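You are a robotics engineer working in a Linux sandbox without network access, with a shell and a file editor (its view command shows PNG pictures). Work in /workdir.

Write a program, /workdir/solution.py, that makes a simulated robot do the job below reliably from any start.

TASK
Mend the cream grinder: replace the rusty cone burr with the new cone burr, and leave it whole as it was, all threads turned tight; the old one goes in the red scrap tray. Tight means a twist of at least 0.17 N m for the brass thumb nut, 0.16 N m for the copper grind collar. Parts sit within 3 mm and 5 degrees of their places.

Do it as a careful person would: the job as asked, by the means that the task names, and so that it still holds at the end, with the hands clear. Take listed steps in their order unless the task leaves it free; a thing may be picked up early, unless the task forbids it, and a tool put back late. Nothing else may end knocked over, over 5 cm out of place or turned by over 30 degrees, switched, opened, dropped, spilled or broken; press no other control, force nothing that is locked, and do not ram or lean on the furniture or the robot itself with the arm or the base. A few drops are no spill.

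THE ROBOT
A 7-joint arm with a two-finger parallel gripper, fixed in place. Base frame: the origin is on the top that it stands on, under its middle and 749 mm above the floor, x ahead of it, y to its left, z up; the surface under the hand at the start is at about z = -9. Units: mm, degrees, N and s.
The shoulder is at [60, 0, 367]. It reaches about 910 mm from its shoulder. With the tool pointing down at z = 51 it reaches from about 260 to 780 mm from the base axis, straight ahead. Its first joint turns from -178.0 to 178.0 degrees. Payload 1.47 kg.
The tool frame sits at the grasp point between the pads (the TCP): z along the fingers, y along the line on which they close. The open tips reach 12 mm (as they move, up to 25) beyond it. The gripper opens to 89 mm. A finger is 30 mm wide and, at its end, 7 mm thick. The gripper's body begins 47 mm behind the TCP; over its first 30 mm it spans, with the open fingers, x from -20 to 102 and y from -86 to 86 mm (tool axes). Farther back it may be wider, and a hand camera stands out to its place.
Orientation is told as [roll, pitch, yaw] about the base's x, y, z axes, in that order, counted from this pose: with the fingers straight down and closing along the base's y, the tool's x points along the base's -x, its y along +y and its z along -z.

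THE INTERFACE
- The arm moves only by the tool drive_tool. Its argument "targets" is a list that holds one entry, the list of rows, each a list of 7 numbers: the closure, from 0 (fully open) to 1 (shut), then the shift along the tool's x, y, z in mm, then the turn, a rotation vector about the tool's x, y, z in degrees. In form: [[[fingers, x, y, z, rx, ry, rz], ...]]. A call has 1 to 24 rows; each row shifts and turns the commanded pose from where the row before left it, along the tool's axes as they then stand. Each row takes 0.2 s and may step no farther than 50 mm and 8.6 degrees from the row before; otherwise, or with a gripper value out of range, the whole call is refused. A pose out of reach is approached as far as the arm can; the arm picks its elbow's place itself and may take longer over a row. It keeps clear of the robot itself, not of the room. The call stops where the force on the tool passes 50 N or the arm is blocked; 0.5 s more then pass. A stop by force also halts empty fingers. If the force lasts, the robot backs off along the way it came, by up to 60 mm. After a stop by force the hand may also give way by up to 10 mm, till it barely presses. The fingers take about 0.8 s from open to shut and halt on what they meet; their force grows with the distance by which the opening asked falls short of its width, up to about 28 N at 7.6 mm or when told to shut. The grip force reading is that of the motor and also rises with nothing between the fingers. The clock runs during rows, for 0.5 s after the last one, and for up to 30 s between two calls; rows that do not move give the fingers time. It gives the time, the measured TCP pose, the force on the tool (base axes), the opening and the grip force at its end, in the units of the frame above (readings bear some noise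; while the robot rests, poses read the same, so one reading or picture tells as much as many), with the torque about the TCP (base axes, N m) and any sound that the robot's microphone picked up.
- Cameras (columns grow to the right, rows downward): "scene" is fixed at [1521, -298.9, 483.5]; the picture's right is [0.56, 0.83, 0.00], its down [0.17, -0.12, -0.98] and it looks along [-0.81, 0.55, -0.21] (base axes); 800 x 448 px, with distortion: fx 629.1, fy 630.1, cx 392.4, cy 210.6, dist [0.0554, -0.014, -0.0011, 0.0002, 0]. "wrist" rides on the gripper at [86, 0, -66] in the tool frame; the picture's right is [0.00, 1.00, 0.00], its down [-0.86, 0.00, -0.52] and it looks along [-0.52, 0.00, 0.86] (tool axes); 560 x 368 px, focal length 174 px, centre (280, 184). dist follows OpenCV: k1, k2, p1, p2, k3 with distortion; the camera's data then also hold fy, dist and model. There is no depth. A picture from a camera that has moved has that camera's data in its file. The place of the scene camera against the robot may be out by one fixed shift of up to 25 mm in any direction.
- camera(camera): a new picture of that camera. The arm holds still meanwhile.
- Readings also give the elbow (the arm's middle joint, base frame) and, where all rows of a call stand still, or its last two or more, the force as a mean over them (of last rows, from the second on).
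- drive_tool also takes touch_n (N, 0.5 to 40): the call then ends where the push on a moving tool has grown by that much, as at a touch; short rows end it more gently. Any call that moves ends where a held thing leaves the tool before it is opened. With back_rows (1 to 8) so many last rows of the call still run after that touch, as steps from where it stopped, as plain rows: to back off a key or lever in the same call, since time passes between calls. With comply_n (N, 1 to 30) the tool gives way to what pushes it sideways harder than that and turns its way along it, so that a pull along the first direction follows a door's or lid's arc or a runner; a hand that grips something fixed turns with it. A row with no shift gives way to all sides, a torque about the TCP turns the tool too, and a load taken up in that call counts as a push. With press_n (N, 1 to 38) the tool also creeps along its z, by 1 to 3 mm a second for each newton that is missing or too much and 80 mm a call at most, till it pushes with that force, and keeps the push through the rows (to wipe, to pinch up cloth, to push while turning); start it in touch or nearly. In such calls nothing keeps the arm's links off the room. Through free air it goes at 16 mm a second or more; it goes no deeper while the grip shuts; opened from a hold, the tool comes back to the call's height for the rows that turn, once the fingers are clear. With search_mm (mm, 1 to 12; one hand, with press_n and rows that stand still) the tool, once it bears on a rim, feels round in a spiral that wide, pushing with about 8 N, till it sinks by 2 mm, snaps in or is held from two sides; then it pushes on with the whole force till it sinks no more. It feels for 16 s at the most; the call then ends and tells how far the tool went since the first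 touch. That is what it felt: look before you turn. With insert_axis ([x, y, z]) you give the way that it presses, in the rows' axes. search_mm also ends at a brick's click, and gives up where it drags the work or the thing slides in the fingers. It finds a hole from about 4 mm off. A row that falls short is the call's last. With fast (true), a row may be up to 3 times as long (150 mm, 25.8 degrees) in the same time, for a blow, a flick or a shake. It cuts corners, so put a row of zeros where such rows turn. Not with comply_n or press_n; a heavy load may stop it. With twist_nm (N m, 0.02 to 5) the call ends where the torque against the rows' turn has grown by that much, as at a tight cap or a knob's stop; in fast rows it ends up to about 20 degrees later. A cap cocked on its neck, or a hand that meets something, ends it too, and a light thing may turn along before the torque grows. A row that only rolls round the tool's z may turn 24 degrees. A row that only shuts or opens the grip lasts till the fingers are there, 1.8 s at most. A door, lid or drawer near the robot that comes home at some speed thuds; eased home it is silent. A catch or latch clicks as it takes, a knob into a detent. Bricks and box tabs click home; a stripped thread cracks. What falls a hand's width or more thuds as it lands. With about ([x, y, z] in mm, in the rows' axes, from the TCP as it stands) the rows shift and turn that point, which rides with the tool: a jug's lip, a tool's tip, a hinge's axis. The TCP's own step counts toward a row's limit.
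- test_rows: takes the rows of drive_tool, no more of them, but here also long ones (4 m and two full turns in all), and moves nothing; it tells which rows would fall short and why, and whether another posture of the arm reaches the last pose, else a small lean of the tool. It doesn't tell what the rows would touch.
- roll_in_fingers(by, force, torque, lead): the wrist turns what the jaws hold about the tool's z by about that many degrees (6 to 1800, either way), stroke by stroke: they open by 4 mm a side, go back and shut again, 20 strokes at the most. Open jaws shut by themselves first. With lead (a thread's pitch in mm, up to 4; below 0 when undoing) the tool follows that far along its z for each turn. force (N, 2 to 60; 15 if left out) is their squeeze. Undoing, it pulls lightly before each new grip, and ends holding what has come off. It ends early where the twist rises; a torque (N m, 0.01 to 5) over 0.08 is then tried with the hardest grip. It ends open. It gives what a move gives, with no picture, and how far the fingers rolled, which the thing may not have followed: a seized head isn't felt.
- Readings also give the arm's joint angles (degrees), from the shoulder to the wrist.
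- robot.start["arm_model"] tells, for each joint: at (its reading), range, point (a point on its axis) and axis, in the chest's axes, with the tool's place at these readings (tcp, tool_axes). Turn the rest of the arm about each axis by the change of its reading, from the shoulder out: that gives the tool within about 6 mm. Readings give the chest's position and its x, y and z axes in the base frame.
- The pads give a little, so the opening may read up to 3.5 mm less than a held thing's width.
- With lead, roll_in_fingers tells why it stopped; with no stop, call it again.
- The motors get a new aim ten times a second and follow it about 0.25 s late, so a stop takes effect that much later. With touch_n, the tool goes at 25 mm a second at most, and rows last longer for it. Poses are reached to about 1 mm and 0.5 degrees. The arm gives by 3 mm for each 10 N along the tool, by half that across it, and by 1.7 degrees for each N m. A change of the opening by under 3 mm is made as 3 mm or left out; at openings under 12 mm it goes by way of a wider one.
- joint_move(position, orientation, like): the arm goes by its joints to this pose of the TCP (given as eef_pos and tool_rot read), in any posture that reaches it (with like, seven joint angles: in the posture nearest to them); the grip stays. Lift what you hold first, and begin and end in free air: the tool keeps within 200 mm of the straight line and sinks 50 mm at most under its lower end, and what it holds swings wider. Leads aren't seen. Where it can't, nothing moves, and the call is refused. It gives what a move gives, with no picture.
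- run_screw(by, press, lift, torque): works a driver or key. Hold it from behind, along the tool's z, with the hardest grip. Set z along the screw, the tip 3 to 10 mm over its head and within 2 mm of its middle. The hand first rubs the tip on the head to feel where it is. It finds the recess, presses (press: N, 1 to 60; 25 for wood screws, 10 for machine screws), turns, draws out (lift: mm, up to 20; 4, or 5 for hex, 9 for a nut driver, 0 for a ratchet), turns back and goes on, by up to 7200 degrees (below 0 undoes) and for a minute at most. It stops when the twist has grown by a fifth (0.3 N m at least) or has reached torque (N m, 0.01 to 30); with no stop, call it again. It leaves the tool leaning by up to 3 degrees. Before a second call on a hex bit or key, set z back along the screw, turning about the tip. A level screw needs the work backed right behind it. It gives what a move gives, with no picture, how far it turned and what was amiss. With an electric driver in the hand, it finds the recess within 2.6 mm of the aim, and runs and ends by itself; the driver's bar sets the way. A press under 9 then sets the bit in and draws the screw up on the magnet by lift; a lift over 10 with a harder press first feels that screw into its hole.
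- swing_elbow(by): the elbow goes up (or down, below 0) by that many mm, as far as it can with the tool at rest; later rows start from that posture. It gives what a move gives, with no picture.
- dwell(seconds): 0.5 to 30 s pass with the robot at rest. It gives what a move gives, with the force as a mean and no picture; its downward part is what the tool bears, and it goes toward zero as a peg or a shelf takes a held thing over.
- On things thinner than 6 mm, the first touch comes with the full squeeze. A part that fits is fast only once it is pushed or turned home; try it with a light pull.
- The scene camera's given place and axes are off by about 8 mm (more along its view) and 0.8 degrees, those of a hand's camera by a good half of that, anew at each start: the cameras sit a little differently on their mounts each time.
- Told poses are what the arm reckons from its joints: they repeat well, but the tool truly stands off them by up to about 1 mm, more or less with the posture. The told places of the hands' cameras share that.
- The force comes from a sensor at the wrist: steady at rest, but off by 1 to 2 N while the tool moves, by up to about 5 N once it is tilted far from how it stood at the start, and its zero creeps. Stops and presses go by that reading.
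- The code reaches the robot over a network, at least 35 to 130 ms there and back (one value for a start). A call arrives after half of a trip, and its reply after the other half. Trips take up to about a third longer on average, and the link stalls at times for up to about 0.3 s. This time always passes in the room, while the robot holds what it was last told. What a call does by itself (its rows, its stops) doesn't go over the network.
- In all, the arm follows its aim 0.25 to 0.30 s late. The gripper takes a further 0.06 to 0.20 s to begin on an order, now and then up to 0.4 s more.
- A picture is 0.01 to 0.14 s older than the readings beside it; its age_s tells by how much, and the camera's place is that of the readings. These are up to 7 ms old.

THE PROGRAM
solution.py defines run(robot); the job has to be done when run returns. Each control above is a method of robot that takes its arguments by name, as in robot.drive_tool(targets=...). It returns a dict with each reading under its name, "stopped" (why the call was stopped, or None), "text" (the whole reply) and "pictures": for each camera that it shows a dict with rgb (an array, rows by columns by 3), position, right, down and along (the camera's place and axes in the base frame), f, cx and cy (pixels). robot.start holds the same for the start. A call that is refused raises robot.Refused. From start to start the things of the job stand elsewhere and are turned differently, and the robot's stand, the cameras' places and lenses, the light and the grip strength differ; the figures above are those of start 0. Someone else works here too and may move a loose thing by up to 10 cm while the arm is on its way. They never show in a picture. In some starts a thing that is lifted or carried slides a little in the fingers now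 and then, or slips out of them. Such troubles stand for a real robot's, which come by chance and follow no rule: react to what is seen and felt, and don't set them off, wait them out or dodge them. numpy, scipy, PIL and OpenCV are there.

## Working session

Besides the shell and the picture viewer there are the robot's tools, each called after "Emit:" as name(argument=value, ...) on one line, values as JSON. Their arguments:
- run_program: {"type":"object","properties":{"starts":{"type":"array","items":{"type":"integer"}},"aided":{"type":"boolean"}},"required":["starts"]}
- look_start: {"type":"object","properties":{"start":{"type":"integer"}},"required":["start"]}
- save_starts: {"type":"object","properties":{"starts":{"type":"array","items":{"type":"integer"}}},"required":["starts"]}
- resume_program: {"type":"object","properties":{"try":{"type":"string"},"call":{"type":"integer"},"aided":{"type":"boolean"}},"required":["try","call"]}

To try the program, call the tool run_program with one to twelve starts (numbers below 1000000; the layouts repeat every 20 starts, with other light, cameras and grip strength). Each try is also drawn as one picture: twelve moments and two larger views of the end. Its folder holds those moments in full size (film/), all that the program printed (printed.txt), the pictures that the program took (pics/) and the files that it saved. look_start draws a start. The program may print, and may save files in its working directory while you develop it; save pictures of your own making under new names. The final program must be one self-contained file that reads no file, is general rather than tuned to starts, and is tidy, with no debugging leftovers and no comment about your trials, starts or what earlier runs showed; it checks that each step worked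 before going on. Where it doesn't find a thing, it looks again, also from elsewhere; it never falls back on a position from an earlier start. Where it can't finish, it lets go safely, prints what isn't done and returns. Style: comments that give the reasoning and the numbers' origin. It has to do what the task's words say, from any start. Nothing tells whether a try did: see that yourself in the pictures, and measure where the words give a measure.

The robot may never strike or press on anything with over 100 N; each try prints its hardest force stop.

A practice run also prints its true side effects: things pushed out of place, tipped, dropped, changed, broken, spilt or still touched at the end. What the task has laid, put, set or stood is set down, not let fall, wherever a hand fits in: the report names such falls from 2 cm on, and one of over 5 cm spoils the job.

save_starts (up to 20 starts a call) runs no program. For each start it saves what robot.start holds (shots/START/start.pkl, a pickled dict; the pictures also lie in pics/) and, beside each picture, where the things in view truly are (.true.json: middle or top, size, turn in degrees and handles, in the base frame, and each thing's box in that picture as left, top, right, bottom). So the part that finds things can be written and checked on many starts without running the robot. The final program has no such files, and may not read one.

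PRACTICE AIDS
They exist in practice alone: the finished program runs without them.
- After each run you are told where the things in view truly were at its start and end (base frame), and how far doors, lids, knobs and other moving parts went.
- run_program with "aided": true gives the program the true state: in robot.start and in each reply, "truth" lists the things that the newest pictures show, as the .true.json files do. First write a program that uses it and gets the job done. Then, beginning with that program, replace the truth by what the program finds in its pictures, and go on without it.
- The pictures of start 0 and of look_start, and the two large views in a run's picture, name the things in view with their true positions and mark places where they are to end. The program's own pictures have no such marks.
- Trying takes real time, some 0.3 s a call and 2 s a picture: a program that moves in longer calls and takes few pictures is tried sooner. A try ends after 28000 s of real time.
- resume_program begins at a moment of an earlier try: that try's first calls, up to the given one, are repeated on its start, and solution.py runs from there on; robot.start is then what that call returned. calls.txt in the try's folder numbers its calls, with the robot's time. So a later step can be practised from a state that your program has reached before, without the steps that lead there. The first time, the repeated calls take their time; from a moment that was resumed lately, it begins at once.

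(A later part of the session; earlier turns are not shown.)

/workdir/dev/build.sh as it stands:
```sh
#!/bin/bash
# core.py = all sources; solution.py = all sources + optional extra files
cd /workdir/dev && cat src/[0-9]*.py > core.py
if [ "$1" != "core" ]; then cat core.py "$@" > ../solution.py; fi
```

```bash
cd /workdir/dev; cat src/40_look.py src/50_handle.py
```

```text
# ---------------------------------------------------------------- looking and getting about

# Least agreement of outline and picture that counts as seeing a thing. The real
# thing scores 0.45 to 0.9, chance edges seldom as much as 0.3.
GRINDER_SCORE, PART_SCORE = 0.33, 0.32


class Lookout:
    """Carries the hand camera about and keeps the picture of the bench up to date."""

    OVERHEAD = 395.0  # a height for the TCP that clears everything on the table

    def __init__(self, robot):
        self.robot, self.arm = robot, Arm(robot)
        self.mount = np.zeros(6)
        self.bench = None
        self.held, self.in_hand = None, None  # the part in the fingers and its pose in the tool's frame

    def look(self):
        return View(self.robot.camera(camera="wrist")["pictures"]["wrist"], self.mount, self.arm)

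    def hull(self, opening):
        """Points on the hand and its load, with the fingers anywhere on their way to this opening."""
        if self.held:
            return np.vstack([hand_points(self.arm.opening), self.held.shape.surface(self.in_hand)])
        return np.vstack([hand_points(each) for each in set(np.linspace(self.arm.opening, opening, 3).round())])

    def planner(self, without=None):
        return Planner(self.arm, self.bench.heights(without))

    def held_pose(self):
        return self.in_hand.carried_by(self.arm.p, self.arm.axes)

    def check_hold(self):
        """If the fingers have lost their part, note where, and say so."""
        part = self.held
        if part and ("left the tool" in (self.arm.stopped or "") or self.arm.opening < part.width - part.squash - 7):
            self.bench.lose(part, self.arm.p)
            self.held = None
            raise Trouble(f"the {part.name} slipped out of the fingers")

    def follow(self, way):
        """Go along a planned way; slowly with a part, so that it is not flung if it slips."""
        self.arm.through(way, pace=20 if self.held else ROW_SHIFT, rest=1)
        self.check_hold()
        arrived = self.arm.is_at(*way[-1]) and not self.arm.stopped
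        self.arm.settle()
        if not arrived:
            raise Trouble("the arm was stopped on its way")

    def right_elbow(self, toward):
        """Bring the arm back to its plain posture, high up on the side of a point.

        Moves by rows let the elbow wander off sideways, most of all on long ways round the robot.
        """
        p, axes = at_height(SHOULDER + 400 * compass(azimuth(toward)), self.OVERHEAD), hand(azimuth(toward))
        way = self.planner().route(p, axes, self.hull(self.arm.opening))
        if way:
            self.arm.through(way)
            if self.arm.p[2] > self.OVERHEAD - 20:
                self.arm.swing_to(p, axes)

    def travel(self, poses, opening=FULL_OPENING, margin=8.0):
        """Go to the first of these poses that has a clear way; empty fingers go to `opening`. False if none has."""
        arm = self.arm
        if poses and not self.held and (abs(arm.q[2]) > 55 or abs(azimuth(poses[0][0]) - azimuth(arm.p)) > 50):
            self.right_elbow(poses[0][0])
        planner, hull = self.planner(), self.hull(opening)
        berth = 22 if self.held else 14  # a carried part may slide down the fingers
        for p, axes in poses:
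            way = planner.allows(p, axes, hull, margin) and planner.route(p, axes, hull, berth)
            if way:
                if not self.held:
                    arm.set_opening(opening)
                self.follow(way)
                return True
        return False

    def look_at(self, point, distance, side):
        """A view of a point from about `distance` beyond the TCP, with the camera on that side of it."""
        choices = [(further + 1.5 * abs(lean) + 0.7 * abs(aside), further, aside, lean)
                   for further in (0, 30, 60, 100, 150) for aside in (0, -20, 20, -45, 45)
                   for lean in (0, 12, 24, 36, -12, -24) if abs(side + aside) <= 140]
        heights, poses = self.bench.known_heights(), []
        for _, further, aside, lean in sorted(choices):
            axes = hand(azimuth(point) + side + aside, outward_lean(point, lean))
            p = point - axes @ [15, 0, distance + further]
            sight_line = np.linspace(point, p + axes @ CAMERA, 20)[5:]
            if (sight_line[:, 2] > heights.lookup(heights.top, sight_line)).all():
                poses.append((p, axes))
        return self.look() if self.travel(poses, margin=15) else None

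    def look_round(self, point, distance):
        """Views of a point from three sides."""
        sides = np.array([-115, 0, 115]) * (1 if self.arm.wound > 0 else -1)
        return [view for view in (self.look_at(point, distance, side) for side in sides) if view]

    def spot_lid(self, views):
        """The likeliest place of the grinder's lid in uncalibrated views, as (score, pose)."""
        grey = table_colour(views)
        spots = lattice(np.arange(-700, 820, 4), np.arange(-760, 760, 4), [LID.seat - 5])
        spots = spots[abs(level_distance(spots, SHOULDER) - 480) < 260]
        found = [(0.0, None)]
        for view in views:
            tan = view.sees(spots + 16 * UP) & (LID.colour.fits(view.colours(spots + 16 * UP), grey) > 0)
            found += search_part(LID, [view], grey, spots[tan])[:1]
        return max(found, key=lambda result: result[0])

    def turn_overhead(self, point):
        """Three views from high over a point, which between them show the whole table."""
        side = -120 if self.arm.q[6] > 0 else 120
        self.arm.swing_to(at_height(point, self.OVERHEAD), hand(azimuth(point) + side))
        views = [self.look()]
        for _ in range(2):
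            self.arm.roll(side, rest=1)
            views.append(self.look())
        return views

    def find_grinder(self):
        """Get above the grinder. The rough pose of its lid, and the views from there."""
        score, lid = self.spot_lid([View(self.robot.start["pictures"]["wrist"], arm=self.arm)])
        vantages = [SHOULDER + 420 * compass(toward) for toward in (azimuth(self.arm.p), 20, -50, 90)]
        for _ in range(8):
            if score < 0.36 and not vantages:
                break
            above = lid.foot if score >= 0.36 else vantages.pop(0)
            views = self.turn_overhead(above)
            score, lid = self.spot_lid(views)
            if score > 0.55 and level_distance(lid.foot, above) < 50:
                return calibrate(LID.shape, lid, 6.0, views)[1], views
        raise Trouble("the grinder is nowhere to be seen")

    def survey(self):
        """Find the grinder, calibrate the hand camera on its lid, and map the table."""
        arm = self.arm
        lid, views = self.find_grinder()
        # The camera tells heights only roughly, so the shut fingers feel for the lid's knob.
        knob = lid.at(LID.shape.height + tip_reach(0))
        arm.set_opening(0)
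        arm.through([(at_height(knob, self.OVERHEAD), arm.aim_axes), (knob + 22 * UP, arm.aim_axes)], rest=5)
        if arm.move(knob - 25 * UP, pace=2, touch_n=2.5):
            raise Trouble("the grinder's lid is not where it was seen")
        lid = Pose.upright(at_height(lid.foot, arm.p[2] - tip_reach(0) - LID.shape.height))
        arm.move(arm.aim + 25 * UP)
        arm.set_opening(FULL_OPENING)
        way_round = -np.sign(arm.wound)
        for side, offset in ((120, (0, 0, 60)), (40, (30, 35, 65)), (-40, (70, -20, 65)), (-120, (0, 0, 60))):
            axes = hand(azimuth(lid.foot) + side * way_round)
            arm.move(lid.foot - axes @ offset, axes, rest=4)
            views.append(self.look())
        mount, lid = calibrate(LID.shape, lid, 0.05, views)
        if min(LID.shape.agreement(lid, [view])[0] for view in views) < 0.4:
            raise Trouble("the grinder moved while it was being measured")
        self.mount, self.bench = mount, Bench(views, lid.foot - LID.seat * UP)
        self.find_panels()

    def find_panels(self):
        """Look from high over each side of the grinder for the tray, the card and the leaflet."""
        bench = self.bench
        for toward in (0, 180, 90, -90):
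            if len(bench.panels) < len(PANELS):
                bench.take_in(self.look_round(bench.axis + 220 * compass(bench.yaw + toward), 300))
        if "tray" not in bench.panels:
            raise Trouble("the scrap tray is nowhere to be seen")

    def fit_upright(self, shape, pose, views, radius):
        """The best upright pose within `radius` of the given one, and its score."""
        step = max(1.0, radius / 45)
        steps = np.arange(-radius, radius + 0.1, step)
        shifts = lattice(steps, steps, [0])
        pose = Pose.upright(pose.foot + shifts[shape.agreement(pose, views, shifts, 0.4 + 0.3 * step).argmax()])
        pose = shape.refine(pose, views, [2 * EX, 2 * EY, 0.1 * UP], reaches=(1.5, 1.25))
        return pose, shape.agreement(pose, views)[0]

    def sight_grinder(self, view):
        """Measure the grinder's axis afresh. False if the grinder is not where or as it should be."""
        bench = self.bench
        if self.held:
            view.mask(self.held.shape.surface(self.held_pose()))
        pose, score = self.fit_upright(*bench.stack(), [view], 5)
        if score < GRINDER_SCORE:
            return False
        # Single sightings scatter by half a millimetre, so small changes are averaged.
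        change = at_height(pose.foot, bench.z) - bench.axis
        bench.axis = bench.axis + change * (0.6 if np.linalg.norm(change) < 1.2 else 1)
        bench.refine_yaw(view)
        return True

    def follow_grinder(self):
        """Look for the grinder about its last place, since someone may have moved it."""
        bench = self.bench
        shape, pose = bench.stack()
        for radius in (135, 12):
            views = self.look_round(pose.at(shape.height), 110)
            pose, score = self.fit_upright(shape, pose, views, radius)
        if score < GRINDER_SCORE:
            raise Trouble("the grinder is not as it was left")
        bench.axis = at_height(pose.foot, bench.z)
        bench.yaw = bench.grinder_yaw(views)

    def resting_places(self, part, views, near, radius):
        """Scored poses of the part, on whatever it may rest on about a point, best first."""
        bench, found = self.bench, []
        for view in views:
            view.drop_long_edges(part.shape.height + 25, near)
            if "leaflet" in bench.panels:
                view.mask(bench.leaflet_points())
            for other, pose in bench.loose.items():
                view.mask(other.shape.surface(pose))
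        if bench.comes_next(part) and level_distance(near, bench.axis) < radius + 10:
            steps = np.arange(-12, 13, 2)
            perches = bench.axis + lattice(steps, steps, np.arange(part.seat, bench.stack_top() - bench.z + 3, 3))
            found += search_part(part, views, bench.grey, perches, (0, 20), [bench.stack()])
        resting, leaning = bench.supports(near, radius)
        for low, high in ((PLATE_TOP - 1, NECK_TOP + 1), (-1, 60)):  # on the grinder, then round it
            for spots, tilts, weight in ((resting, (0, *part.lying), 1.0), (leaning, (30, 60), 0.88)):
                spots = spots[(spots[:, 2] > bench.z + low) & (spots[:, 2] < bench.z + high)]
                results = search_part(part, views, bench.grey, promising(part, views, spots, near), tilts)
                found += [(weight * score, pose) for score, pose in results]
            for view in views:
                view.mask(bench.body_points())
        return sorted(found, key=lambda result: -result[0])

    def examine(self, part, near):
        """Look closely from three sides and note the part's pose. False if it is not there."""
        views = self.look_round(near, 55 + part.shape.radius)
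        self.bench.lose(part, self.bench.lost.get(part, near))
        found = self.resting_places(part, views, near, 24) if len(views) > 1 else []
        if found and found[0][0] > PART_SCORE:
            self.bench.note(part, found[0][1])
        return part not in self.bench.lost

    def find(self, part):
        """Search for a lost part, first about where it last was and then all over the table."""
        bench, near, tried = self.bench, self.bench.lost[part], []
        if level_distance(near, bench.axis) < 30 and self.examine(part, at_height(bench.axis, bench.stack_top())):
            return
        places = at_height(near, bench.z) + 220 * lattice(range(-5, 6), range(-5, 6), [0])
        places = places[(bench.lookup(bench.table_top, *places.T[:2]) > 0.5)
                        & (abs(level_distance(places, SHOULDER) - 500) < 350)]
        for place in sorted(places, key=lambda place: level_distance(place, near)):
            over_plate = PLATE_TOP * (level_distance(place, bench.axis) < 70)
            views = self.look_round(place + over_plate * UP, 185 - over_plate / 2)
            for score, pose in self.resting_places(part, views, place, 150)[:6] if len(views) > 1 else []:
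                middle = pose.at(part.shape.height / 2)
                if score > 0.75 * PART_SCORE and all(np.linalg.norm(middle - other) > 20 for other in tried):
                    tried.append(middle)
                    if self.examine(part, middle):
                        return
        raise Trouble(f"the {part.name} is nowhere to be seen")


# ---------------------------------------------------------------- picking up and setting down

SIDES = (0, 30, -30, 60, -60, 90, -90, 120, -120)  # headings to try, counted from straight outward


class Handler(Lookout):
    """Takes parts from above, sets them down, and stands up those that lie."""

    def lower(self, goal, careful, force=3.0):
        """Go straight down to `goal`, the last `careful` mm slowly. False if something is met first.

        Friction leaves the arm a little beside its aim, and by much the same amount all the
        way down, so the miss at the end of the first stretch is made good in the second.
        """
        arm = self.arm
        if arm.aim[2] > goal[2] + careful + 1:
            if not arm.move(goal + careful * UP, pace=5, touch_n=force + 1):
                return False
        return arm.move(goal + at_height(arm.aim - arm.p, 0), pace=1.6, touch_n=force)

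    def shut_on(self, part, pose, width=None):
        """Grip a part that stands at `pose`, and make sure that it is what the fingers met."""
        arm, width = self.arm, width or part.width
        in_hand = pose.seen_from(arm.p, arm.axes)
        arm.fingers(width - part.squash if part.squash else 0)
        if abs(arm.opening + part.squash - width) > 4:
            self.let_go(min(width + 25, FULL_OPENING))
            raise Trouble(f"the fingers missed the {part.name}")
        # The pads centre the part between them and line it up with their faces.
        self.held, self.in_hand = part, Pose(in_hand.foot * [1, 0, 1], unit(in_hand.axis * [1, 0, 1]))

    def let_go(self, opening, rise=45.0):
        self.held = None
        self.arm.fingers(opening)
        self.arm.move(self.arm.aim + rise * UP, pace=20, rest=1)
        self.arm.settle()

    def lift_clear(self):
        """Draw the held part straight up until it is clear of what stood under and in it."""
        arm, part = self.arm, self.held
        self.bench.forget(part)
        planner, pose = self.planner(), self.held_pose()
        depth = -planner.headroom(planner.roomy, np.vstack([part.shape.surface(pose), pose.foot]))
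        arm.move(arm.aim + (np.clip(depth, 0, 45) + 25) * UP, pace=10)
        self.check_hold()
        arm.settle()

    def grip_point(self, part, pose):
        """Where the TCP is when the fingers hold an upright part from above."""
        return pose.foot + (part.tips + tip_reach(part.width - 2)) * UP

    def hover(self, part, pose, top, headings):
        """Go above a part with the fingers ready for it. False if it cannot be taken from above."""
        opening = min(part.width + 24, FULL_OPENING)
        grip = self.grip_point(part, pose)
        if part not in self.bench.fitted:
            planner = self.planner(without=part)
            hull = hand_points(opening) - [0, 0, 1]  # a millimetre's doubt about the part's height
            headings = [heading for heading in headings if planner.allows(grip, hand(heading), hull)]
        above = at_height(grip, top + tip_reach(opening) + 12)
        return self.travel([(above, hand(heading)) for heading in headings], opening, margin=4)

    def tab_bearing(self, view, pose):
        """The direction of the ring burr's red tabs, or None if neither shows."""
        angles = np.arange(0, 360, 0.5)
        outward = compass(angles) @ rot(swing(UP, pose.axis)).T
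        points = pose.at(TAB_TOP) + np.array([23, 24, 25])[:, None, None] * outward
        red = (RED.fits(view.colours(points), self.bench.grey) * view.sees(points)).mean(0)
        red *= outward @ unit(at_height(view.eye - pose.foot, 0)) > -0.2  # the ring hides its far side
        # A tab spans about 14 degrees; anything red that is wider is in the background.
        merit = 2 * ndimage.uniform_filter1d(red, 28, mode="wrap") - 2 * ndimage.uniform_filter1d(red, 56, mode="wrap")
        if merit.max() < 0.3:
            return None
        offsets = wrap(angles - angles[merit.argmax()])
        return angles[merit.argmax()] + np.average(offsets, weights=red * (abs(offsets) < 14))

    def take_loose(self, part):
        """Take an upright part from above and on its axis. False if it is not there."""
        bench, tabs = self.bench, None
        for _ in range(6):
            pose = bench.loose[part]
            headings = [azimuth(pose.foot) + side for side in SIDES]
            if tabs is not None:
                headings = [headings[0] + wrap(tabs - headings[0], 180) + side for side in (0, 30, -30)]
            if not self.hover(part, pose, pose.foot[2] + part.shape.height, headings):
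                self.shift(part)
                return False
            view = self.look()
            seen, score = self.fit_upright(part.shape, pose, [view], 14)
            if score < PART_SCORE:
                break
            bench.loose[part] = seen = Pose.upright(at_height(seen.foot, pose.foot[2]))
            if part is RING:  # its tabs have to stay clear of the pads and in the camera's view
                tabs = self.tab_bearing(view, seen)
                heading = heading_and_lean(self.arm.axes)[0]
                if tabs is None or abs(wrap(tabs - heading, 180)) > 35:
                    tabs = heading + 90 if tabs is None else tabs
                    continue
            if level_distance(seen.foot, self.arm.p) < 5:
                self.grip(part, seen)
                return True
        bench.lose(part, pose.foot)
        return False

    def grip(self, part, pose):
        """From right above an upright part, go down and grip it."""
        if not self.lower(self.grip_point(part, pose), 5, force=5):
            self.let_go(min(part.width + 30, FULL_OPENING))
            raise Trouble(f"the fingers met something on the way to the {part.name}")
        self.shut_on(part, pose)

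    def placings(self, part, in_hand, spot, tilt=0.0, leeway=20.0):
        """Tool poses that set a held part on a spot at about this tilt, best first, as (p, axes)."""
        surface, found = part.shape.surface(in_hand), []
        for nod in range(-60, 61, 5):
            miss = abs(angle_between(hand(0) @ rot(EY * nod) @ in_hand.axis, UP) - tilt)
            for side in range(-135, 136, 15) if miss <= leeway + 1 else ():
                axes = hand(azimuth(spot) + side) @ rot(EY * nod)
                p = at_height(spot - axes @ in_hand.at(part.shape.height / 2), spot[2] - (surface @ axes[2]).min())
                found.append((abs(nod) + 1.3 * miss + 0.05 * abs(side), p, axes))
        return [placing[1:] for placing in sorted(found, key=lambda placing: placing[0])]

    def set_down(self, p, axes):
        """Lower the held part until it stands, about where the TCP is at `p`, and let go."""
        arm, part = self.arm, self.held
        if not self.travel([(p + rise * UP, axes) for rise in (28, 45)], margin=0):
            raise OutOfReach(f"there is no clear way to set the {part.name} down")
        in_the_air = self.lower(p - 12 * UP, 17)
        self.check_hold()
        if in_the_air:
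            raise Trouble(f"there is nothing to bear the {part.name}")
        pose = self.in_hand.carried_by(at_height(arm.p, p[2]), arm.axes)
        self.bench.loose[part] = pose if pose.tilt > 3 else Pose.upright(pose.foot)
        self.let_go(min(max(arm.opening, part.width) + 34, FULL_OPENING), 35)

    def park(self):
        """Stand the held part on bare table near the grinder."""
        part, bench = self.held, self.bench
        for spot in bench.free_spots(part.shape.radius + 42, 115, bench.axis):
            placings = self.placings(part, self.in_hand, spot, leeway=180)
            p, axes = min(placings, key=lambda placing: angle_between(placing[1][:, 0], compass(azimuth(spot))))
            if not self.travel([(p + 40 * UP - back * axes[:, 0], axes) for back in (50, 25)]):
                continue
            view = self.look()
            view.mask(part.shape.surface(self.held_pose()))
            patch = spot + (part.shape.radius + 10) * lattice(*[np.linspace(-1, 1, 13)] * 2, [0])
            # Something may have been put there since the table was mapped.
            if TABLE_GREY.fits(view.colours(patch[view.sees(patch)]), bench.grey).mean() > 0.8:
                return self.set_down(p, axes)
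        raise OutOfReach(f"there is no room to put the {part.name}")

    def grasps(self, part, pose):
        """Ways to pinch a part across its axis however it lies, best first, as (p, axes, width)."""
        level, found = unit(np.cross(UP, pose.axis + 1e-3 * EX)), []
        for around in range(0, 360, 15):
            across = rot(pose.axis * around) @ level
            if abs(across[2]) > 0.4:
                continue
            along_axis = np.column_stack([np.cross(pose.axis, across), across, -pose.axis])
            for cost, slant, in_hand, width in part.holds:
                axes = along_axis @ rot(-EY * slant)
                leaning = angle_between(axes[:, 2], -UP)
                if leaning < 61 and abs(wrap(bearing(axes[:, 0]) - azimuth(pose.foot))) < 150:
                    # What the hand cannot make good by leaning when it puts the part down is left as tilt.
                    cost += leaning + 60 * abs(across[2]) + 1.2 * max(abs(slant) - 50, 0)
                    found.append((cost, pose.foot - axes @ in_hand.foot, axes, width))
        return [grasp[1:] for grasp in sorted(found, key=lambda grasp: grasp[0])]

    def shifts(self, part, pose, planner, spots, laid=False):
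        """Pairs of a grasp and a placing that stand the part on one of the spots, or lay it there."""
        tilt, leeway = (min(part.lying[0], 100), 15) if laid else (0, part.steady)
        for p, axes, width in self.grasps(part, pose):
            in_hand = pose.seen_from(p, axes)
            if abs(angle_between(in_hand.axis, -UP) - tilt) > leeway + 60:
                continue
            hull = np.vstack([hand_points(width + 18), hand_points(width + 8)])
            if planner.allows(p - 1.5 * UP, axes, hull) and planner.reaches(p + 70 * UP, axes):
                placings = (placing for spot in spots for placing in self.placings(part, in_hand, spot, tilt, leeway)
                            if planner.allows(*placing, hull, 2.5))
                for placing in islice(placings, 0, 12 if laid else 1, 2):
                    # It is only worth laying a part down so that it can be stood up from there.
                    if not laid or next(self.shifts(part, in_hand.carried_by(*placing), planner, spots), None):
                        yield p, axes, width, placing
                        break

    def plan_shift(self, part):
        pose, planner = self.bench.loose[part], self.planner(without=part)
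        spots = [spot for elbow_room in (190, 150, 115)
                 for spot in self.bench.free_spots(part.shape.radius + 45, elbow_room, pose.foot, part)[:1]]
        for laid in (False, True):
            yield from islice(self.shifts(part, pose, planner, spots, laid), 10)

    def shift(self, part):
        """Bring a part out onto open table, standing it up as far as one grip allows."""
        pose = self.bench.loose[part]
        for p, axes, width, placing in self.plan_shift(part):
            rises = 2 * part.shape.radius + np.array([5, 25])
            if not self.travel([(p + rise * UP, axes) for rise in rises], width + 18, margin=0):
                continue
            if not self.lower(p, 6) and self.arm.p[2] > p[2] + 3:
                self.let_go(width + 25)
                raise Trouble(f"the fingers met something on the way to the {part.name}")
            self.shut_on(part, pose, width)
            self.lift_clear()
            self.set_down(*placing)
            self.examine(part, self.bench.loose[part].at(part.shape.height / 2))
            return
        raise OutOfReach(f"the {part.name} cannot be reached")

    def is_handy(self, part):
        """Whether a loose part stands upright where the hand can take it from above."""
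        pose, planner = self.bench.loose[part], self.planner(without=part)
        grip, hull = self.grip_point(part, pose) + UP, hand_points(min(part.width + 24, FULL_OPENING))
        return (pose.tilt < 7 and abs(level_distance(grip, SHOULDER) - 455) < 205
                and any(planner.allows(grip, hand(azimuth(grip) + side), hull) for side in SIDES))

    def make_handy(self, part):
        """Find a part if it is lost, and bring it to where and how it can be taken from above."""
        for _ in range(6):
            if part in self.bench.lost:
                self.find(part)
            if part not in self.bench.loose or self.is_handy(part):
                return
            self.shift(part)
        raise Trouble(f"the {part.name} will not stand up")
```

```bash
cd /workdir/dev; cat src/60_job.py; cat trace.py; ./build.sh trace.py
```

```text
# ---------------------------------------------------------------- the repair

WIND = 140.0  # how far the hand rolls to either side in a screwing stroke


class Mender(Handler):
    """Takes the grinder apart, swaps the burr and puts it together again."""

    def __init__(self, robot):
        super().__init__(robot)
        self.slots = 0.0  # the direction of the neck's two slots, against the grinder's yaw
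        self.idle_twist = 0.0  # what the torque sensor reads with the fingers open

    def slot_heading(self):
        outward = azimuth(self.bench.axis)
        return outward + wrap(self.bench.yaw + self.slots - outward, 180)

    def heading_for(self, part, turning):
        """The hand's heading at the grinder: wound up for a thread, along the slots for the ring."""
        return self.slot_heading() if part is RING else azimuth(self.bench.axis) + turning * WIND * bool(part.pitch)

    def over_grinder(self, part):
        """Go above the topmost part, wherever the grinder now is."""
        bench = self.bench
        for _ in range(3):
            if not self.hover(part, bench.seat(part), bench.stack_top(), [self.heading_for(part, -1)]):
                raise OutOfReach("the grinder cannot be reached")
            view = self.look()
            if self.sight_grinder(view):
                return view
            self.follow_grinder()
        raise Trouble("the grinder is not as it was left")

    def regrip(self, part, wound, rise):
        """Let go of a threaded part that stands `rise` over its seat, roll the hand back and grip again."""
        arm, pose = self.arm, Pose.upright(self.bench.seat(part).at(rise))
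        goal = self.grip_point(part, pose)
        self.held, self.bench.fitted[part] = None, rise
        arm.fingers(part.width + 12)
        arm.roll(wound - arm.wound, sink=arm.aim[2] - goal[2])
        if level_distance(goal, arm.aim) > 0.9 or angle_between(arm.aim_axes[:, 2], -UP) > 0.7:
            arm.move(goal, hand(azimuth(goal) - wound))
        self.idle_twist = arm.twist
        self.shut_on(part, pose)

    def comes_away(self):
        """A light pull, which tells a part that is loose from one that its thread holds."""
        free = self.arm.move(self.arm.aim + 6 * UP, pace=1, touch_n=4)
        self.check_hold()
        return free

    def unscrew(self, part):
        arm, rise = self.arm, self.bench.fitted[part]
        for _ in range(14):
            wound = arm.wound
            arm.roll(-WIND - wound, part.pitch)
            rise = min(rise + part.pitch * (wound - arm.wound) / 360, part.thread)
            if self.comes_away():
                return
            self.regrip(part, WIND, rise)
        self.let_go(part.width + 24)
        raise Trouble(f"the {part.name} does not come off")

    def take_fitted(self, part):
        bench = self.bench
        view = self.over_grinder(part)
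        tabs = self.tab_bearing(view, bench.seat(part)) if part is RING else None
        if tabs is not None:
            self.slots = wrap(tabs - bench.yaw, 180)
        self.grip(part, Pose.upright(bench.seat(part).at(bench.fitted[part])))
        if part.pitch:
            self.unscrew(part)
        return True

    def take(self, part):
        """End with the part in the fingers, held from above and clear of everything."""
        for _ in range(5):
            if self.held is part:
                return
            self.make_handy(part)
            if self.take_fitted(part) if part in self.bench.fitted else self.take_loose(part):
                self.lift_clear()
        raise Trouble(f"the {part.name} cannot be got hold of")

    def take_off(self, part):
        if part in self.bench.lost:
            self.make_handy(part)
        if part not in self.bench.loose or level_distance(self.bench.loose[part].foot, self.bench.axis) < 110:
            self.take(part)
            self.park()

    def in_tray(self, part):
        origin, yaw = self.bench.panels["tray"]
        if part not in self.bench.loose:
            return False
        middle = (self.bench.loose[part].at(part.shape.height / 2) - origin) @ rot(UP * yaw)
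        return bool((abs(middle[:2]) < np.array(TRAY_SIZE) / 2 - 10).all())

    def sight_tray(self):
        """See where the tray is now, first from short of its last place and then from further off."""
        bench = self.bench
        origin = bench.panels["tray"][0]
        view = self.look_at(origin - 70 * compass(azimuth(origin)), 170, 0)
        if not (view and bench.find_panel("tray", [view])):
            del bench.panels["tray"]
            bench.views = []
            bench.take_in(self.look_round(origin, 300))
            self.find_panels()

    def scrap(self, part):
        """Stand the old burr in the middle of the tray."""
        bench = self.bench
        if part in bench.lost:
            self.find(part)
        if self.in_tray(part):
            return
        self.take(part)
        self.sight_tray()
        planner, hull = self.planner(), hand_points(part.width + 34)
        middle = bench.panels["tray"][0] + TRAY_FLOOR * UP
        for p, axes in self.placings(part, self.in_hand, middle, leeway=part.steady):
            if planner.allows(p, axes, hull) and planner.allows(p + 45 * UP, axes, hull):
                self.set_down(p, axes)
                self.examine(part, bench.loose[part].at(part.shape.height / 2))
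                if not self.in_tray(part):
                    raise Trouble(f"the {part.name} is not in the tray")
                return
        raise OutOfReach("the scrap tray cannot be reached")

    def check_scrap(self, part):
        """See that the old burr is still in the tray, and put it back if it is not."""
        self.sight_tray()
        if part in self.bench.loose:
            self.examine(part, self.bench.loose[part].at(part.shape.height / 2))
        self.scrap(part)

    def sight_held(self, view):
        """How far the part has slid along the fingers, as the picture shows it."""
        arm, part, pose = self.arm, self.held, self.held_pose()
        _, closing, along = arm.axes.T
        if part.squash:
            view = view.squashed(pose.foot, closing, (arm.opening + 1) / part.width)
        slides = np.arange(-12, 22, 0.25)
        scores = part.shape.agreement(pose, [view], slides[:, None] * along, blur=0.7)
        self.last_held = scores.max()
        return slides[scores.argmax()] if scores.max() > 0.7 * PART_SCORE else 0.0

    def allow_for_slide(self, slide):
        if abs(slide) > 1.4:  # less than that is within the camera's error
            self.in_hand = Pose(self.in_hand.foot + slide * UP, self.in_hand.axis)

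    def offer(self, part):
        """Bring the held part over its seat. The TCP's place when the part is home."""
        arm, bench = self.arm, self.bench
        for _ in range(3):
            heading = self.heading_for(part, 1)
            axes = hand(heading)
            above = at_height(bench.axis, bench.stack_top() + 25 + self.in_hand.foot[2])
            # Short of the axis, one picture shows both the seat and the part in the fingers.
            if not self.travel([(above - (part.shape.radius + 25) * axes[:, 0], axes)], margin=0):
                raise OutOfReach("the grinder cannot be reached")
            view = self.look()
            self.allow_for_slide(self.sight_held(view))
            tabs = self.tab_bearing(view, self.held_pose()) if part is RING else None
            if not self.sight_grinder(view):
                self.follow_grinder()
                continue
            if tabs is not None:
                axes = hand(heading + wrap(self.slot_heading() - tabs, 180))
            home = bench.seat(part).foot - axes @ self.in_hand.foot
            arm.move(at_height(home, max(arm.aim[2], bench.stack_top() + 20 + self.in_hand.foot[2])), axes, pace=20)
            self.check_hold()
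            return home
        raise Trouble("the grinder is not as it was left")

    def coax(self, part, attempt):
        """Help a part that has stopped short: by a light push, and after that by feeling round."""
        arm, still = self.arm, [np.zeros(6)] * 3
        if attempt:
            arm.drive(still, press_n=7, search_mm=3)
        elif part is RING:  # rocking lets its tabs find the slots
            arm.drive(still + [np.r_[np.zeros(5), turn] for turn in [1.0] * 4 + [-1.0] * 8 + [1.0] * 4], press_n=4)
        else:
            arm.drive(still, press_n=5)
        self.lower(arm.aim - 45 * UP, 45)
        self.check_hold()

    def insert(self, part):
        """Lower the held part onto its seat, or onto the start of its thread."""
        bench = self.bench
        home = self.offer(part)
        rest = bench.seat(part).foot[2] + part.thread
        self.lower(home - 9 * UP, bench.stack_top() - bench.seat(part).foot[2] + 14)
        if abs(self.held_pose().foot[2] - rest) < 1.4:
            return
        self.check_hold()
        for attempt in range(3):
            self.allow_for_slide(self.sight_held(self.look()))
            if self.held_pose().foot[2] - rest < 2.2:  # whatever it can catch on is at least 3 mm higher
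                return
            if attempt < 2:
                self.coax(part, attempt)
        # It may sit askew in the fingers by now, so it is stood down to be taken afresh.
        self.lift_clear()
        self.park()
        raise Trouble(f"the {part.name} does not go into its place")

    def run_down(self, part):
        """Turn a part down its thread until the twist begins to rise."""
        arm, turned, caught = self.arm, 0.0, False
        for _ in range(14):
            if not caught:
                arm.move(arm.aim - 1.2 * UP)  # about 3 N, so that the thread takes
            wound = arm.wound
            arm.roll(WIND - wound, part.pitch, pace=12, twist_nm=0.08)
            turned += arm.wound - wound
            rise = max(part.thread - part.pitch * turned / 360, 0)
            if "torque" in (arm.stopped or ""):
                return rise
            caught = caught or not self.comes_away()
            if not caught:
                turned, rise = 0.0, part.thread
                self.lower(arm.aim - 12 * UP, 12)
            self.regrip(part, -WIND, rise)
        return None

    def tighten(self, part):
        """Turn by small steps, reading the twist at rest, to well over what is asked.

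        A stop by twist is no use here: the hand springs back after it and would undo the thread.
        """
        arm, best = self.arm, 0.0
        for _ in range(3):
            self.regrip(part, -30, 0)
            for _ in range(24):
                arm.roll(3, part.pitch, rest=1)
                twist = arm.twist - self.idle_twist
                # A weak grip slides round before the full twist, and then its best has to do.
                if twist > 1.6 * part.tight or best > 1.2 * part.tight and twist > best - 0.015 and twist <= best:
                    return True
                best = max(best, twist)
        return False

    def sits_right(self, part, views):
        """Whether the pictures show the part level and down on its seat."""
        bench = self.bench
        bench.forget(part)
        seat, below = bench.seat(part), [bench.stack()]
        shifts = np.arange(-2, 12, 0.7)[:, None] * UP
        pose = Pose.upright(seat.foot + shifts[part.shape.agreement(seat, views, shifts, 0.7, below).argmax()])
        pose = part.shape.refine(pose, views, [0.5 * EX, 0.5 * EY, 2 * UP], [EX, EY], below)
        score = part.shape.agreement(pose, views, around=below)[0]
        bench.fitted[part] = 0.0
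        self.last_seat = (score, pose.foot - seat.foot, pose.tilt)
        return score > PART_SCORE and np.linalg.norm(pose.foot - seat.foot) < 2.5 and pose.tilt < 4

    def fit(self, part):
        arm, bench = self.arm, self.bench
        self.make_handy(part)
        if part in bench.fitted and not part.pitch:  # it has been found in its place
            return
        self.take(part)
        self.insert(part)
        bench.fitted[part] = part.thread
        left = self.run_down(part) if part.pitch else 0
        # A thread that binds with half of it still to go is crossed, and must not be forced.
        fast = not part.pitch or left is not None and left < part.thread / 2 and self.tighten(part)
        self.let_go(min(part.width + 24, FULL_OPENING), bench.stack_top() + 40 - arm.p[2])
        if not fast:
            raise Trouble(f"the {part.name} does not screw down")
        view = self.look()
        self.sight_grinder(view)
        top = at_height(bench.axis, bench.stack_top())
        if not (self.sits_right(part, [view]) or self.sits_right(part, self.look_round(top, 50))):
            bench.lose(part, top)
            raise Trouble(f"the {part.name} does not sit right")

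    def persist(self, step, *part):
        """Do a step, and when it goes wrong, go at it again from how things then are."""
        for tries_left in reversed(range(4)):
            try:
                return step(*part)
            except Trouble as trouble:
                if not tries_left:
                    raise
                print(f"Trying again: {trouble}.")
                if part and part[0] in self.bench.loose and not self.held:
                    self.bench.lose(part[0], self.bench.loose[part[0]].foot)

    def fetch(self, part):
        """Find the spare and stand it in easy reach."""
        if self.held:
            self.park()
        if part not in self.bench.lost and part not in self.bench.loose:
            self.bench.lose(part, self.bench.panels.get("card", [self.bench.axis])[0])
        self.make_handy(part)

    def withdraw(self):
        """Put down whatever is in the fingers, and lift the hand clear."""
        arm = self.arm
        if self.held:
            try:
                self.park()
            except Trouble:
                if self.held:  # whatever is under it will have to do
                    self.lower(at_height(arm.aim, self.bench.z), 40)
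                    self.let_go(FULL_OPENING)
        if self.bench:
            self.travel([(at_height(self.bench.axis, self.OVERHEAD), hand(azimuth(self.bench.axis)))])

    def mend(self):
        """Work through the repair as far as it goes. What is left undone, in words."""
        steps = [("find the grinder and the scrap tray", self.survey),
                 ("find the {}", self.fetch, NEW),  # before anything is taken apart
                 *[("take off the {}", self.take_off, part) for part in reversed(COVERING)],
                 ("put the {} in the scrap tray", self.scrap, RUSTY),
                 *[("fit the {}", self.fit, part) for part in (NEW, *COVERING)],
                 ("see that the {} is still in the tray", self.check_scrap, RUSTY)]
        try:
            while steps:
                self.persist(*steps[0][1:])
                del steps[0]
        except Trouble as trouble:
            print(f"Giving up: {trouble}.")
        undone = [words.format(*(each.name for each in part)) for words, _, *part in steps]
        try:
            self.persist(self.withdraw)
        except Trouble:
            undone.append("lift the hand clear")
        return undone


def run(robot):
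    undone = Mender(robot).mend()
    print(f"Not done: {'; '.join(undone)}." if undone else "The grinder is mended.")


# ======== development harness (not part of the final program) ========
import pickle as _pk, time as _time, inspect as _insp, functools as _ft, traceback as _tb
_L = open('log.txt', 'w'); _S = dict(depth=0, n=0, calls=0, truth={}, job=None)
def _f(x):
    if isinstance(x, Part): return x.name.split()[-1] if x not in (NEW, RUSTY, RING) else x.name.split()[0]
    if isinstance(x, Pose): return f'P({_f(x.foot)} t{x.tilt:.1f}@{bearing(x.axis):.0f})'
    if isinstance(x, View): return f"V{x.picture.get('n', 0)}"
    if isinstance(x, Shape): return 'S'
    if isinstance(x, np.ndarray):
        if x.shape == (3, 3): h, l = heading_and_lean(x); return f'H({h:.1f} l{l[0]:.1f},{l[1]:.1f})'
        return '[' + ' '.join(f'{v:.1f}' for v in x) + ']' if x.ndim == 1 and len(x) < 9 else f'A{x.shape}'
    if isinstance(x, (float, np.floating)): return f'{x:.2f}'
    if isinstance(x, (list, tuple)): return '(' + ', '.join(_f(v) for v in x[:4]) + (f' ..{len(x)}' if len(x) > 4 else '') + ')'
    if callable(x): return getattr(x, '__name__', 'fn')
    return str(x)
def log(*a): print(' ' * _S['depth'] + ' '.join(_f(x) for x in a), file=_L, flush=True)
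def _wrap(cls, name, quiet):
    fn = getattr(cls, name)
    @_ft.wraps(fn)
    def w(self, *a, **k):
        if isinstance(self, Lookout): _S['job'] = self
        if not quiet: log('>' + name, *a)
        _S['depth'] += 1; t = _time.process_time()
        try: r = fn(self, *a, **k)
        except Exception as e:
            _S['depth'] -= 1
            if not getattr(e, 'logged', 0): log('!!' + name, repr(e)); e.logged = 1
            raise
        _S['depth'] -= 1; t = _time.process_time() - t
        if name in ('sight_held', 'shut_on'): log('=' + name, self.in_hand, r, self.last_held if r is not None else self.arm.squeeze)
        elif name == 'sight_grinder': log('=' + name, r, self.bench.axis, self.bench.yaw)
        elif name == 'sits_right': log('=sits_right', r, *self.last_seat)
        elif name == 'survey': log('=survey', self.mount, self.bench.axis, self.bench.yaw, *[(k, *v) for k, v in self.bench.panels.items()])
        elif quiet: log('=' + name, *a[:quiet - 1], '->', r, f'{t:.0f}s' if t > 2 else '')
        return r
    setattr(cls, name, w)
for _c in (Lookout, Handler, Mender):
    for _n, _v in list(vars(_c).items()):
        if _insp.isfunction(_v) and _n not in ('__init__', 'look', 'hull', 'planner', 'check_hold', 'travel', 'grip_point', 'placings', 'grasps', 'slot_heading', 'heading_for', 'held_pose', 'shifts', 'plan_shift', 'is_handy', 'take_fitted', 'look_at', 'look_round', 'persist', 'mend', 'hover', 'take', 'lower', 'let_go', 'lift_clear', 'allow_for_slide', 'follow'):
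            _wrap(_c, _n, {'fit_upright': 1, 'resting_places': 2, 'spot_lid': 1, 'tab_bearing': 1, 'plan_shift': 1, 'sight_held': 1, 'sight_grinder': 1, 'shut_on': 1, 'comes_away': 1, 'sits_right': 2, 'in_tray': 1}.get(_n, 0))
_wrap(Bench, 'find_panel', 2)
class _Proxy:
    def __init__(s, r): s.r = r; s.start = r.start; s.Refused = r.Refused; s.note(r.start); _pk.dump(r.start, open('start.pkl', 'wb'))
    def note(s, o):
        for t in o.get('truth', []):
            if 'centre' in t: _S['truth'][t['name']] = t
    def __getattr__(s, name):
        def call(**k):
            o = getattr(s.r, name)(**k); s.note(o); _S['calls'] += 1; j = _S['job']
            if name == 'camera':
                P = o['pictures'][k['camera']]; _S['n'] += 1; P['n'] = _S['n']
                tag = [f.function for f in _insp.stack()[1:] if f.function not in ('w', 'look', 'call', 'look_at', 'look_round', '<listcomp>', '<genexpr>')][0]
                b = j.bench
                _pk.dump(dict(P, p=j.arm.p, R=j.arm.axes, opening=j.arm.opening, truth=dict(_S['truth']), mount=j.mount, held=j.held and j.held.name, in_hand=j.held and (j.in_hand.foot, j.in_hand.axis),
                              bench=b and dict(axis=b.axis, yaw=b.yaw, grey=b.grey, fitted={x.name: v for x, v in b.fitted.items()}, lost={x.name: v for x, v in b.lost.items()}, loose={x.name: (v.foot, v.axis) for x, v in b.loose.items()}, panels=dict(b.panels))), open(f"p{_S['n']:03d}_{tag}.pkl", 'wb'))
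                log(f"#{_S['calls']} pic {_S['n']} {tag}")
            elif 'eef_pos' in o:
                R = Rotation.from_euler('xyz', o['tool_rot'], degrees=True).as_matrix() @ FINGERS_DOWN; rows = np.array(k.get('targets', [[[0] * 7]])[0], float)
                st = (o['stopped'] or '').replace('stopped in ', '').split(';')[0].replace('the force on the tool changed by as much as was asked', 'touch').replace('the torque grew by the amount asked', 'twist')
                extra = [l for l in o['text'].split('\n') if any(w in l for w in ('sound', 'hear', 'click', 'crack', 'thud', 'first touch', 'short'))]
                t = j and j.held and _S['truth'].get(j.held.name)
                log(f"#{_S['calls']} t{o['clock']:.0f} {len(rows)}r d{_f(rows[:, 1:4].sum(0))} rz{rows[:, 6].sum():.0f}", *[f'{a}={_f(v)}' for a, v in k.items() if a not in ('targets', 'like', 'position', 'orientation')], '|', np.array(o['eef_pos']), R,
                    'F', np.array(o.get('mean force', o['ft_force'])), f"T{o['torque'][2]:.2f} o{o['opening']:.1f}", st, *extra, f"true{t['centre']} tilt{t['tilt']}" if t else '', f"yaw{t['yaw']:.0f}" if t and j.held.pitch else '', 'q' + str([int(v) for v in o['joint angles']]) if abs(o['joint angles'][2]) > 70 or 'short' in st else '')
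            return o
        return call
_run = run
def run(robot):
    try: _run(_Proxy(robot))
    except Exception: log(_tb.format_exc()); raise
```

Emit:
run_program(starts=[4,8,14,17,13,15,16,18], aided=true)

```text
start 4: the program ran to its end; ended at 817 s after 375 calls; force stops 0; side effects: none; picture: runs/018_start4/film.png
truly, at the start (base frame, mm): cream grinder middle [483.0, 195.0, 85.0], turned -38.0 degrees; new cone burr middle [710.0, 272.0, 21.0], turned -136.0 degrees; dosing hopper middle [495.0, 210.0, 184.0], turned -38.0 degrees; bellows middle [495.0, 210.0, 220.0], turned -38.0 degrees; bellows lid middle [495.0, 210.0, 248.0], turned -38.0 degrees; copper grind collar middle [495.0, 210.0, 154.0], turned -38.0 degrees; red scrap tray top [271.0, 275.0, -2.0], turned -10.0 degrees
truly, at the end (base frame, mm): cream grinder middle [483.0, 195.0, 85.0], turned -38.0 degrees; dosing hopper middle [495.0, 210.0, 184.0], turned -38.0 degrees; bellows middle [495.0, 210.0, 220.0], turned -38.0 degrees; bellows lid middle [496.0, 210.0, 248.0], turned -33.0 degrees; copper grind collar middle [495.0, 210.0, 154.0], turned -63.0 degrees; rusty cone burr middle [271.0, 273.0, 13.0], turned -15.0 degrees; red scrap tray top [271.0, 275.0, -2.0], turned -10.0 degrees
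The grinder is mended.

start 8: the program ran to its end; ended at 904 s after 394 calls; force stops 0; side effects: none; picture: runs/018_start8/film.png
truly, at the start (base frame, mm): cream grinder middle [584.0, -44.0, 90.0], turned -45.0 degrees; new cone burr middle [806.0, -161.0, 19.0], turned -106.0 degrees; dosing hopper middle [597.0, -31.0, 190.0], turned -45.0 degrees; bellows middle [597.0, -31.0, 225.0], turned -45.0 degrees; bellows lid middle [597.0, -31.0, 254.0], turned -45.0 degrees; copper grind collar middle [597.0, -31.0, 159.0], turned -45.0 degrees; red scrap tray top [433.0, 145.0, 3.0], turned -35.0 degrees
truly, at the end (base frame, mm): cream grinder middle [588.0, -47.0, 90.0], turned -47.0 degrees; dosing hopper middle [601.0, -34.0, 190.0], turned -41.0 degrees; bellows middle [601.0, -33.0, 225.0], turned -34.0 degrees; bellows lid middle [600.0, -33.0, 254.0], turned -41.0 degrees; copper grind collar middle [602.0, -34.0, 159.0], turned -2.0 degrees; rusty cone burr middle [433.0, 147.0, 18.0], turned -20.0 degrees; red scrap tray top [433.0, 145.0, 3.0], turned -35.0 degrees; spare part card middle [769.0, -104.0, 11.0], turned -43.0 degrees
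The grinder is mended.

start 14: the program ran to its end; ended at 1711 s after 599 calls; force stops 0; side effects: none; picture: runs/018_start14/film.png
truly, at the start (base frame, mm): cream grinder middle [481.0, 149.0, 83.0], turned -103.0 degrees; new cone burr middle [400.0, -175.0, 4.0], turned -4.0 degrees; dosing hopper middle [500.0, 144.0, 182.0], turned -103.0 degrees; bellows middle [500.0, 144.0, 218.0], turned -103.0 degrees; bellows lid middle [500.0, 144.0, 246.0], turned -103.0 degrees; copper grind collar middle [500.0, 144.0, 152.0], turned -103.0 degrees; red scrap tray top [709.0, 229.0, -4.0], turned -124.0 degrees
truly, at the end (base frame, mm): cream grinder middle [458.0, 97.0, 83.0], turned -122.0 degrees; ring burr middle [474.0, 86.0, 147.0], turned -123.0 degrees; dosing hopper middle [206.0, 98.0, 14.0], turned -61.0 degrees; bellows lid middle [538.0, 303.0, 6.0], turned -90.0 degrees; brass thumb nut middle [474.0, 86.0, 170.0], turned -69.0 degrees; copper grind collar middle [474.0, 86.0, 152.0], turned -72.0 degrees
Trying again: the new cone burr slipped out of the fingers.
Trying again: the brass thumb nut slipped out of the fingers.
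Trying again: the bellows does not sit right.
Trying again: the arm was stopped on its way.
Trying again: the arm was stopped on its way.
Giving up: the arm was stopped on its way.
Not done: fit the bellows; fit the bellows lid; see that the rusty cone burr is still in the tray.

start 17: the program ran to its end; ended at 881 s after 397 calls; force stops 0; side effects: none; picture: runs/018_start17/film.png
truly, at the start (base frame, mm): cream grinder middle [508.0, -201.0, 84.0], turned -102.0 degrees; new cone burr middle [692.0, -400.0, 20.0], turned -71.0 degrees; dosing hopper middle [527.0, -205.0, 183.0], turned -102.0 degrees; bellows middle [527.0, -205.0, 219.0], turned -102.0 degrees; bellows lid middle [527.0, -205.0, 247.0], turned -102.0 degrees; copper grind collar middle [527.0, -205.0, 153.0], turned -102.0 degrees; red scrap tray top [483.0, 38.0, -3.0], turned -76.0 degrees
truly, at the end (base frame, mm): cream grinder middle [509.0, -202.0, 84.0], turned -102.0 degrees; dosing hopper middle [527.0, -205.0, 183.0], turned -101.0 degrees; bellows middle [527.0, -206.0, 219.0], turned -103.0 degrees; bellows lid middle [527.0, -207.0, 247.0], turned -103.0 degrees; copper grind collar middle [527.0, -205.0, 153.0], turned -78.0 degrees; rusty cone burr middle [484.0, 37.0, 12.0], turned -72.0 degrees; red scrap tray top [483.0, 38.0, -3.0], turned -76.0 degrees
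Trying again: the new cone burr slipped out of the fingers.
The grinder is mended.

start 13: the program ran to its end; ended at 863 s after 397 calls; force stops 0; side effects: none; picture: runs/018_start13/film.png
truly, at the start (base frame, mm): cream grinder middle [168.0, 487.0, 87.0], turned -53.0 degrees; new cone burr middle [298.0, 311.0, 23.0], turned -125.0 degrees; dosing hopper middle [183.0, 498.0, 186.0], turned -53.0 degrees; bellows middle [183.0, 498.0, 222.0], turned -53.0 degrees; bellows lid middle [183.0, 498.0, 250.0], turned -53.0 degrees; copper grind collar middle [183.0, 498.0, 156.0], turned -53.0 degrees; red scrap tray top [7.0, 681.0, 0.0], turned -40.0 degrees
truly, at the end (base frame, mm): cream grinder middle [168.0, 486.0, 87.0], turned -54.0 degrees; dosing hopper middle [184.0, 498.0, 186.0], turned -54.0 degrees; bellows middle [184.0, 497.0, 222.0], turned -55.0 degrees; bellows lid middle [184.0, 498.0, 250.0], turned -84.0 degrees; copper grind collar middle [184.0, 498.0, 156.0], turned -9.0 degrees; rusty cone burr middle [6.0, 684.0, 15.0], turned -35.0 degrees; red scrap tray top [7.0, 681.0, 0.0], turned -40.0 degrees; red t-shirt middle [381.0, 628.0, 17.0], its own corners (two of the hem, then the upper outer ends) [[351.0, 582.0, -1.0], [382.0, 635.0, -3.0], [441.0, 593.0, -3.0], [284.0, 703.0, -3.0]], the middle of its top edge [402.0, 682.0, -3.0], 22% lying open
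The grinder is mended.

start 15: the program ran to its end; ended at 820 s after 394 calls; force stops 0; side effects: none; picture: runs/018_start15/film.png
truly, at the start (base frame, mm): cream grinder middle [491.0, -229.0, 82.0], turned -38.0 degrees; new cone burr middle [734.0, -258.0, 18.0], turned -71.0 degrees; dosing hopper middle [503.0, -214.0, 181.0], turned -38.0 degrees; bellows middle [503.0, -214.0, 217.0], turned -38.0 degrees; bellows lid middle [503.0, -214.0, 245.0], turned -38.0 degrees; copper grind collar middle [503.0, -214.0, 151.0], turned -38.0 degrees; red scrap tray top [362.0, 113.0, -5.0], turned -82.0 degrees; red scrap tray middle [362.0, 113.0, 3.0], turned -82.0 degrees
truly, at the end (base frame, mm): cream grinder middle [491.0, -230.0, 82.0], turned -38.0 degrees; dosing hopper middle [503.0, -214.0, 181.0], turned -38.0 degrees; bellows middle [503.0, -214.0, 217.0], turned -65.0 degrees; bellows lid middle [504.0, -214.0, 245.0], turned -37.0 degrees; copper grind collar middle [503.0, -215.0, 151.0], turned 10.0 degrees; rusty cone burr middle [361.0, 115.0, 10.0], turned 7.0 degrees; red scrap tray top [362.0, 113.0, -5.0], turned -82.0 degrees
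The grinder is mended.

start 16: the program ran to its end; ended at 942 s after 412 calls; force stops 0; side effects: none; picture: runs/018_start16/film.png
truly, at the start (base frame, mm): cream grinder middle [213.0, 432.0, 87.0], turned -97.0 degrees; new cone burr middle [307.0, 267.0, 23.0], turned 39.0 degrees; dosing hopper middle [232.0, 430.0, 186.0], turned -97.0 degrees; bellows middle [232.0, 430.0, 222.0], turned -97.0 degrees; bellows lid middle [232.0, 430.0, 250.0], turned -97.0 degrees; copper grind collar middle [232.0, 430.0, 156.0], turned -97.0 degrees; red scrap tray top [179.0, 718.0, 0.0], turned -89.0 degrees; grinder leaflet middle [538.0, 157.0, 128.0], turned -69.0 degrees; spare part card middle [289.0, 249.0, 8.0], turned -72.0 degrees
truly, at the end (base frame, mm): cream grinder middle [213.0, 432.0, 87.0], turned -97.0 degrees; dosing hopper middle [231.0, 430.0, 186.0], turned -95.0 degrees; bellows middle [231.0, 430.0, 222.0], turned -97.0 degrees; bellows lid middle [231.0, 430.0, 250.0], turned -96.0 degrees; copper grind collar middle [232.0, 430.0, 156.0], turned -50.0 degrees; rusty cone burr middle [181.0, 717.0, 15.0], turned -77.0 degrees; red scrap tray top [179.0, 718.0, 0.0], turned -89.0 degrees; spare part card middle [288.0, 249.0, 8.0], turned -71.0 degrees
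truly, parts that move: brown cake box lid turns from 90 (shut) to 0 (open) degrees: 0 at the start, 0 to 0 on the way, 0 at the end; brown cake box lid flap turns from 90 (shut) to 0 (open) degrees: 0 at the start, 0 to 0 on the way, 0 at the end; brown cake box right lid wing turns from 90 (shut) to 0 (open) degrees: 0 at the start, 0 to 0 on the way, 0 at the end
Trying again: the ring burr slipped out of the fingers.
Trying again: the ring burr slipped out of the fingers.
The grinder is mended.

start 18: the program ran to its end; ended at 607 s after 235 calls; force stops 0; side effects: none; picture: runs/018_start18/film.png
truly, at the start (base frame, mm): cream grinder middle [433.0, -281.0, 87.0], turned -44.0 degrees; new cone burr middle [685.0, -333.0, 23.0], turned -142.0 degrees; dosing hopper middle [446.0, -267.0, 187.0], turned -44.0 degrees; bellows middle [446.0, -267.0, 222.0], turned -44.0 degrees; bellows lid middle [446.0, -267.0, 251.0], turned -44.0 degrees; copper grind collar middle [446.0, -267.0, 156.0], turned -44.0 degrees; red scrap tray top [433.0, 20.0, 0.0], turned -26.0 degrees
truly, at the end (base frame, mm): cream grinder middle [433.0, -281.0, 87.0], turned -44.0 degrees; new cone burr middle [574.0, -61.0, 11.0], turned -67.0 degrees; ring burr middle [502.0, -433.0, 7.0], turned -44.0 degrees; dosing hopper middle [597.0, -194.0, 19.0], turned -29.0 degrees; bellows middle [369.0, -116.0, 17.0], turned -30.0 degrees; bellows lid middle [511.0, -133.0, 11.0], turned -28.0 degrees; brass thumb nut middle [310.0, -648.0, 7.0], turned 66.0 degrees; copper grind collar middle [273.0, -241.0, 13.0], turned -158.0 degrees; rusty cone burr middle [446.0, -267.0, 153.0], turned -44.0 degrees; red scrap tray top [433.0, 20.0,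 0.0], turned -26.0 degrees
Trying again: the bellows lid slipped out of the fingers.
Trying again: the brass thumb nut slipped out of the fingers.
Trying again: the brass thumb nut cannot be reached.
Trying again: the brass thumb nut cannot be reached.
Giving up: the brass thumb nut cannot be reached.
Not done: take off the brass thumb nut; put the rusty cone burr in the scrap tray; fit the new cone burr; fit the brass thumb nut; fit the ring burr; fit the copper grind collar; fit the dosing hopper; fit the bellows; fit the bellows lid; see that the rusty cone burr is still in the tray.
```

```bash
cd /workdir/runs/018_start14; grep -n '!!\|^>' log.txt | cut -c1-200; echo; cd ../018_start18; grep -n '!!\|^>' log.txt | cut -c1-200
```

```text
1:>survey
28:>fetch new
55:   !!set_down Trouble('the new cone burr slipped out of the fingers')
56:>fetch new
128:>take_off lid
151:>take_off bellows
173:>take_off hopper
195:>take_off collar
247:>take_off ring
270:>take_off nut
354:>scrap rusty
390:>fit new
420:>fit nut
433:!!fit Trouble('the brass thumb nut slipped out of the fingers')
434:>fit nut
547:>fit ring
604:>fit collar
667:>fit hopper
703:>fit bellows
752:!!fit Trouble('the bellows does not sit right')
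753:>fit bellows
777:   !!examine Trouble('the arm was stopped on its way')
778:>fit bellows
783:   !!examine Trouble('the arm was stopped on its way')
784:>fit bellows
937:  !!find Trouble('the arm was stopped on its way')
938:>withdraw

1:>survey
28:>fetch new
68:>take_off lid
84: !!park Trouble('the bellows lid slipped out of the fingers')
85:>take_off lid
106:>take_off bellows
129:>take_off hopper
151:>take_off collar
203:>take_off ring
226:>take_off nut
301: !!park Trouble('the brass thumb nut slipped out of the fingers')
302:>take_off nut
338:  !!shift OutOfReach('the brass thumb nut cannot be reached')
339:>take_off nut
358:  !!shift OutOfReach('the brass thumb nut cannot be reached')
359:>take_off nut
378:  !!shift OutOfReach('the brass thumb nut cannot be reached')
379:>withdraw
```

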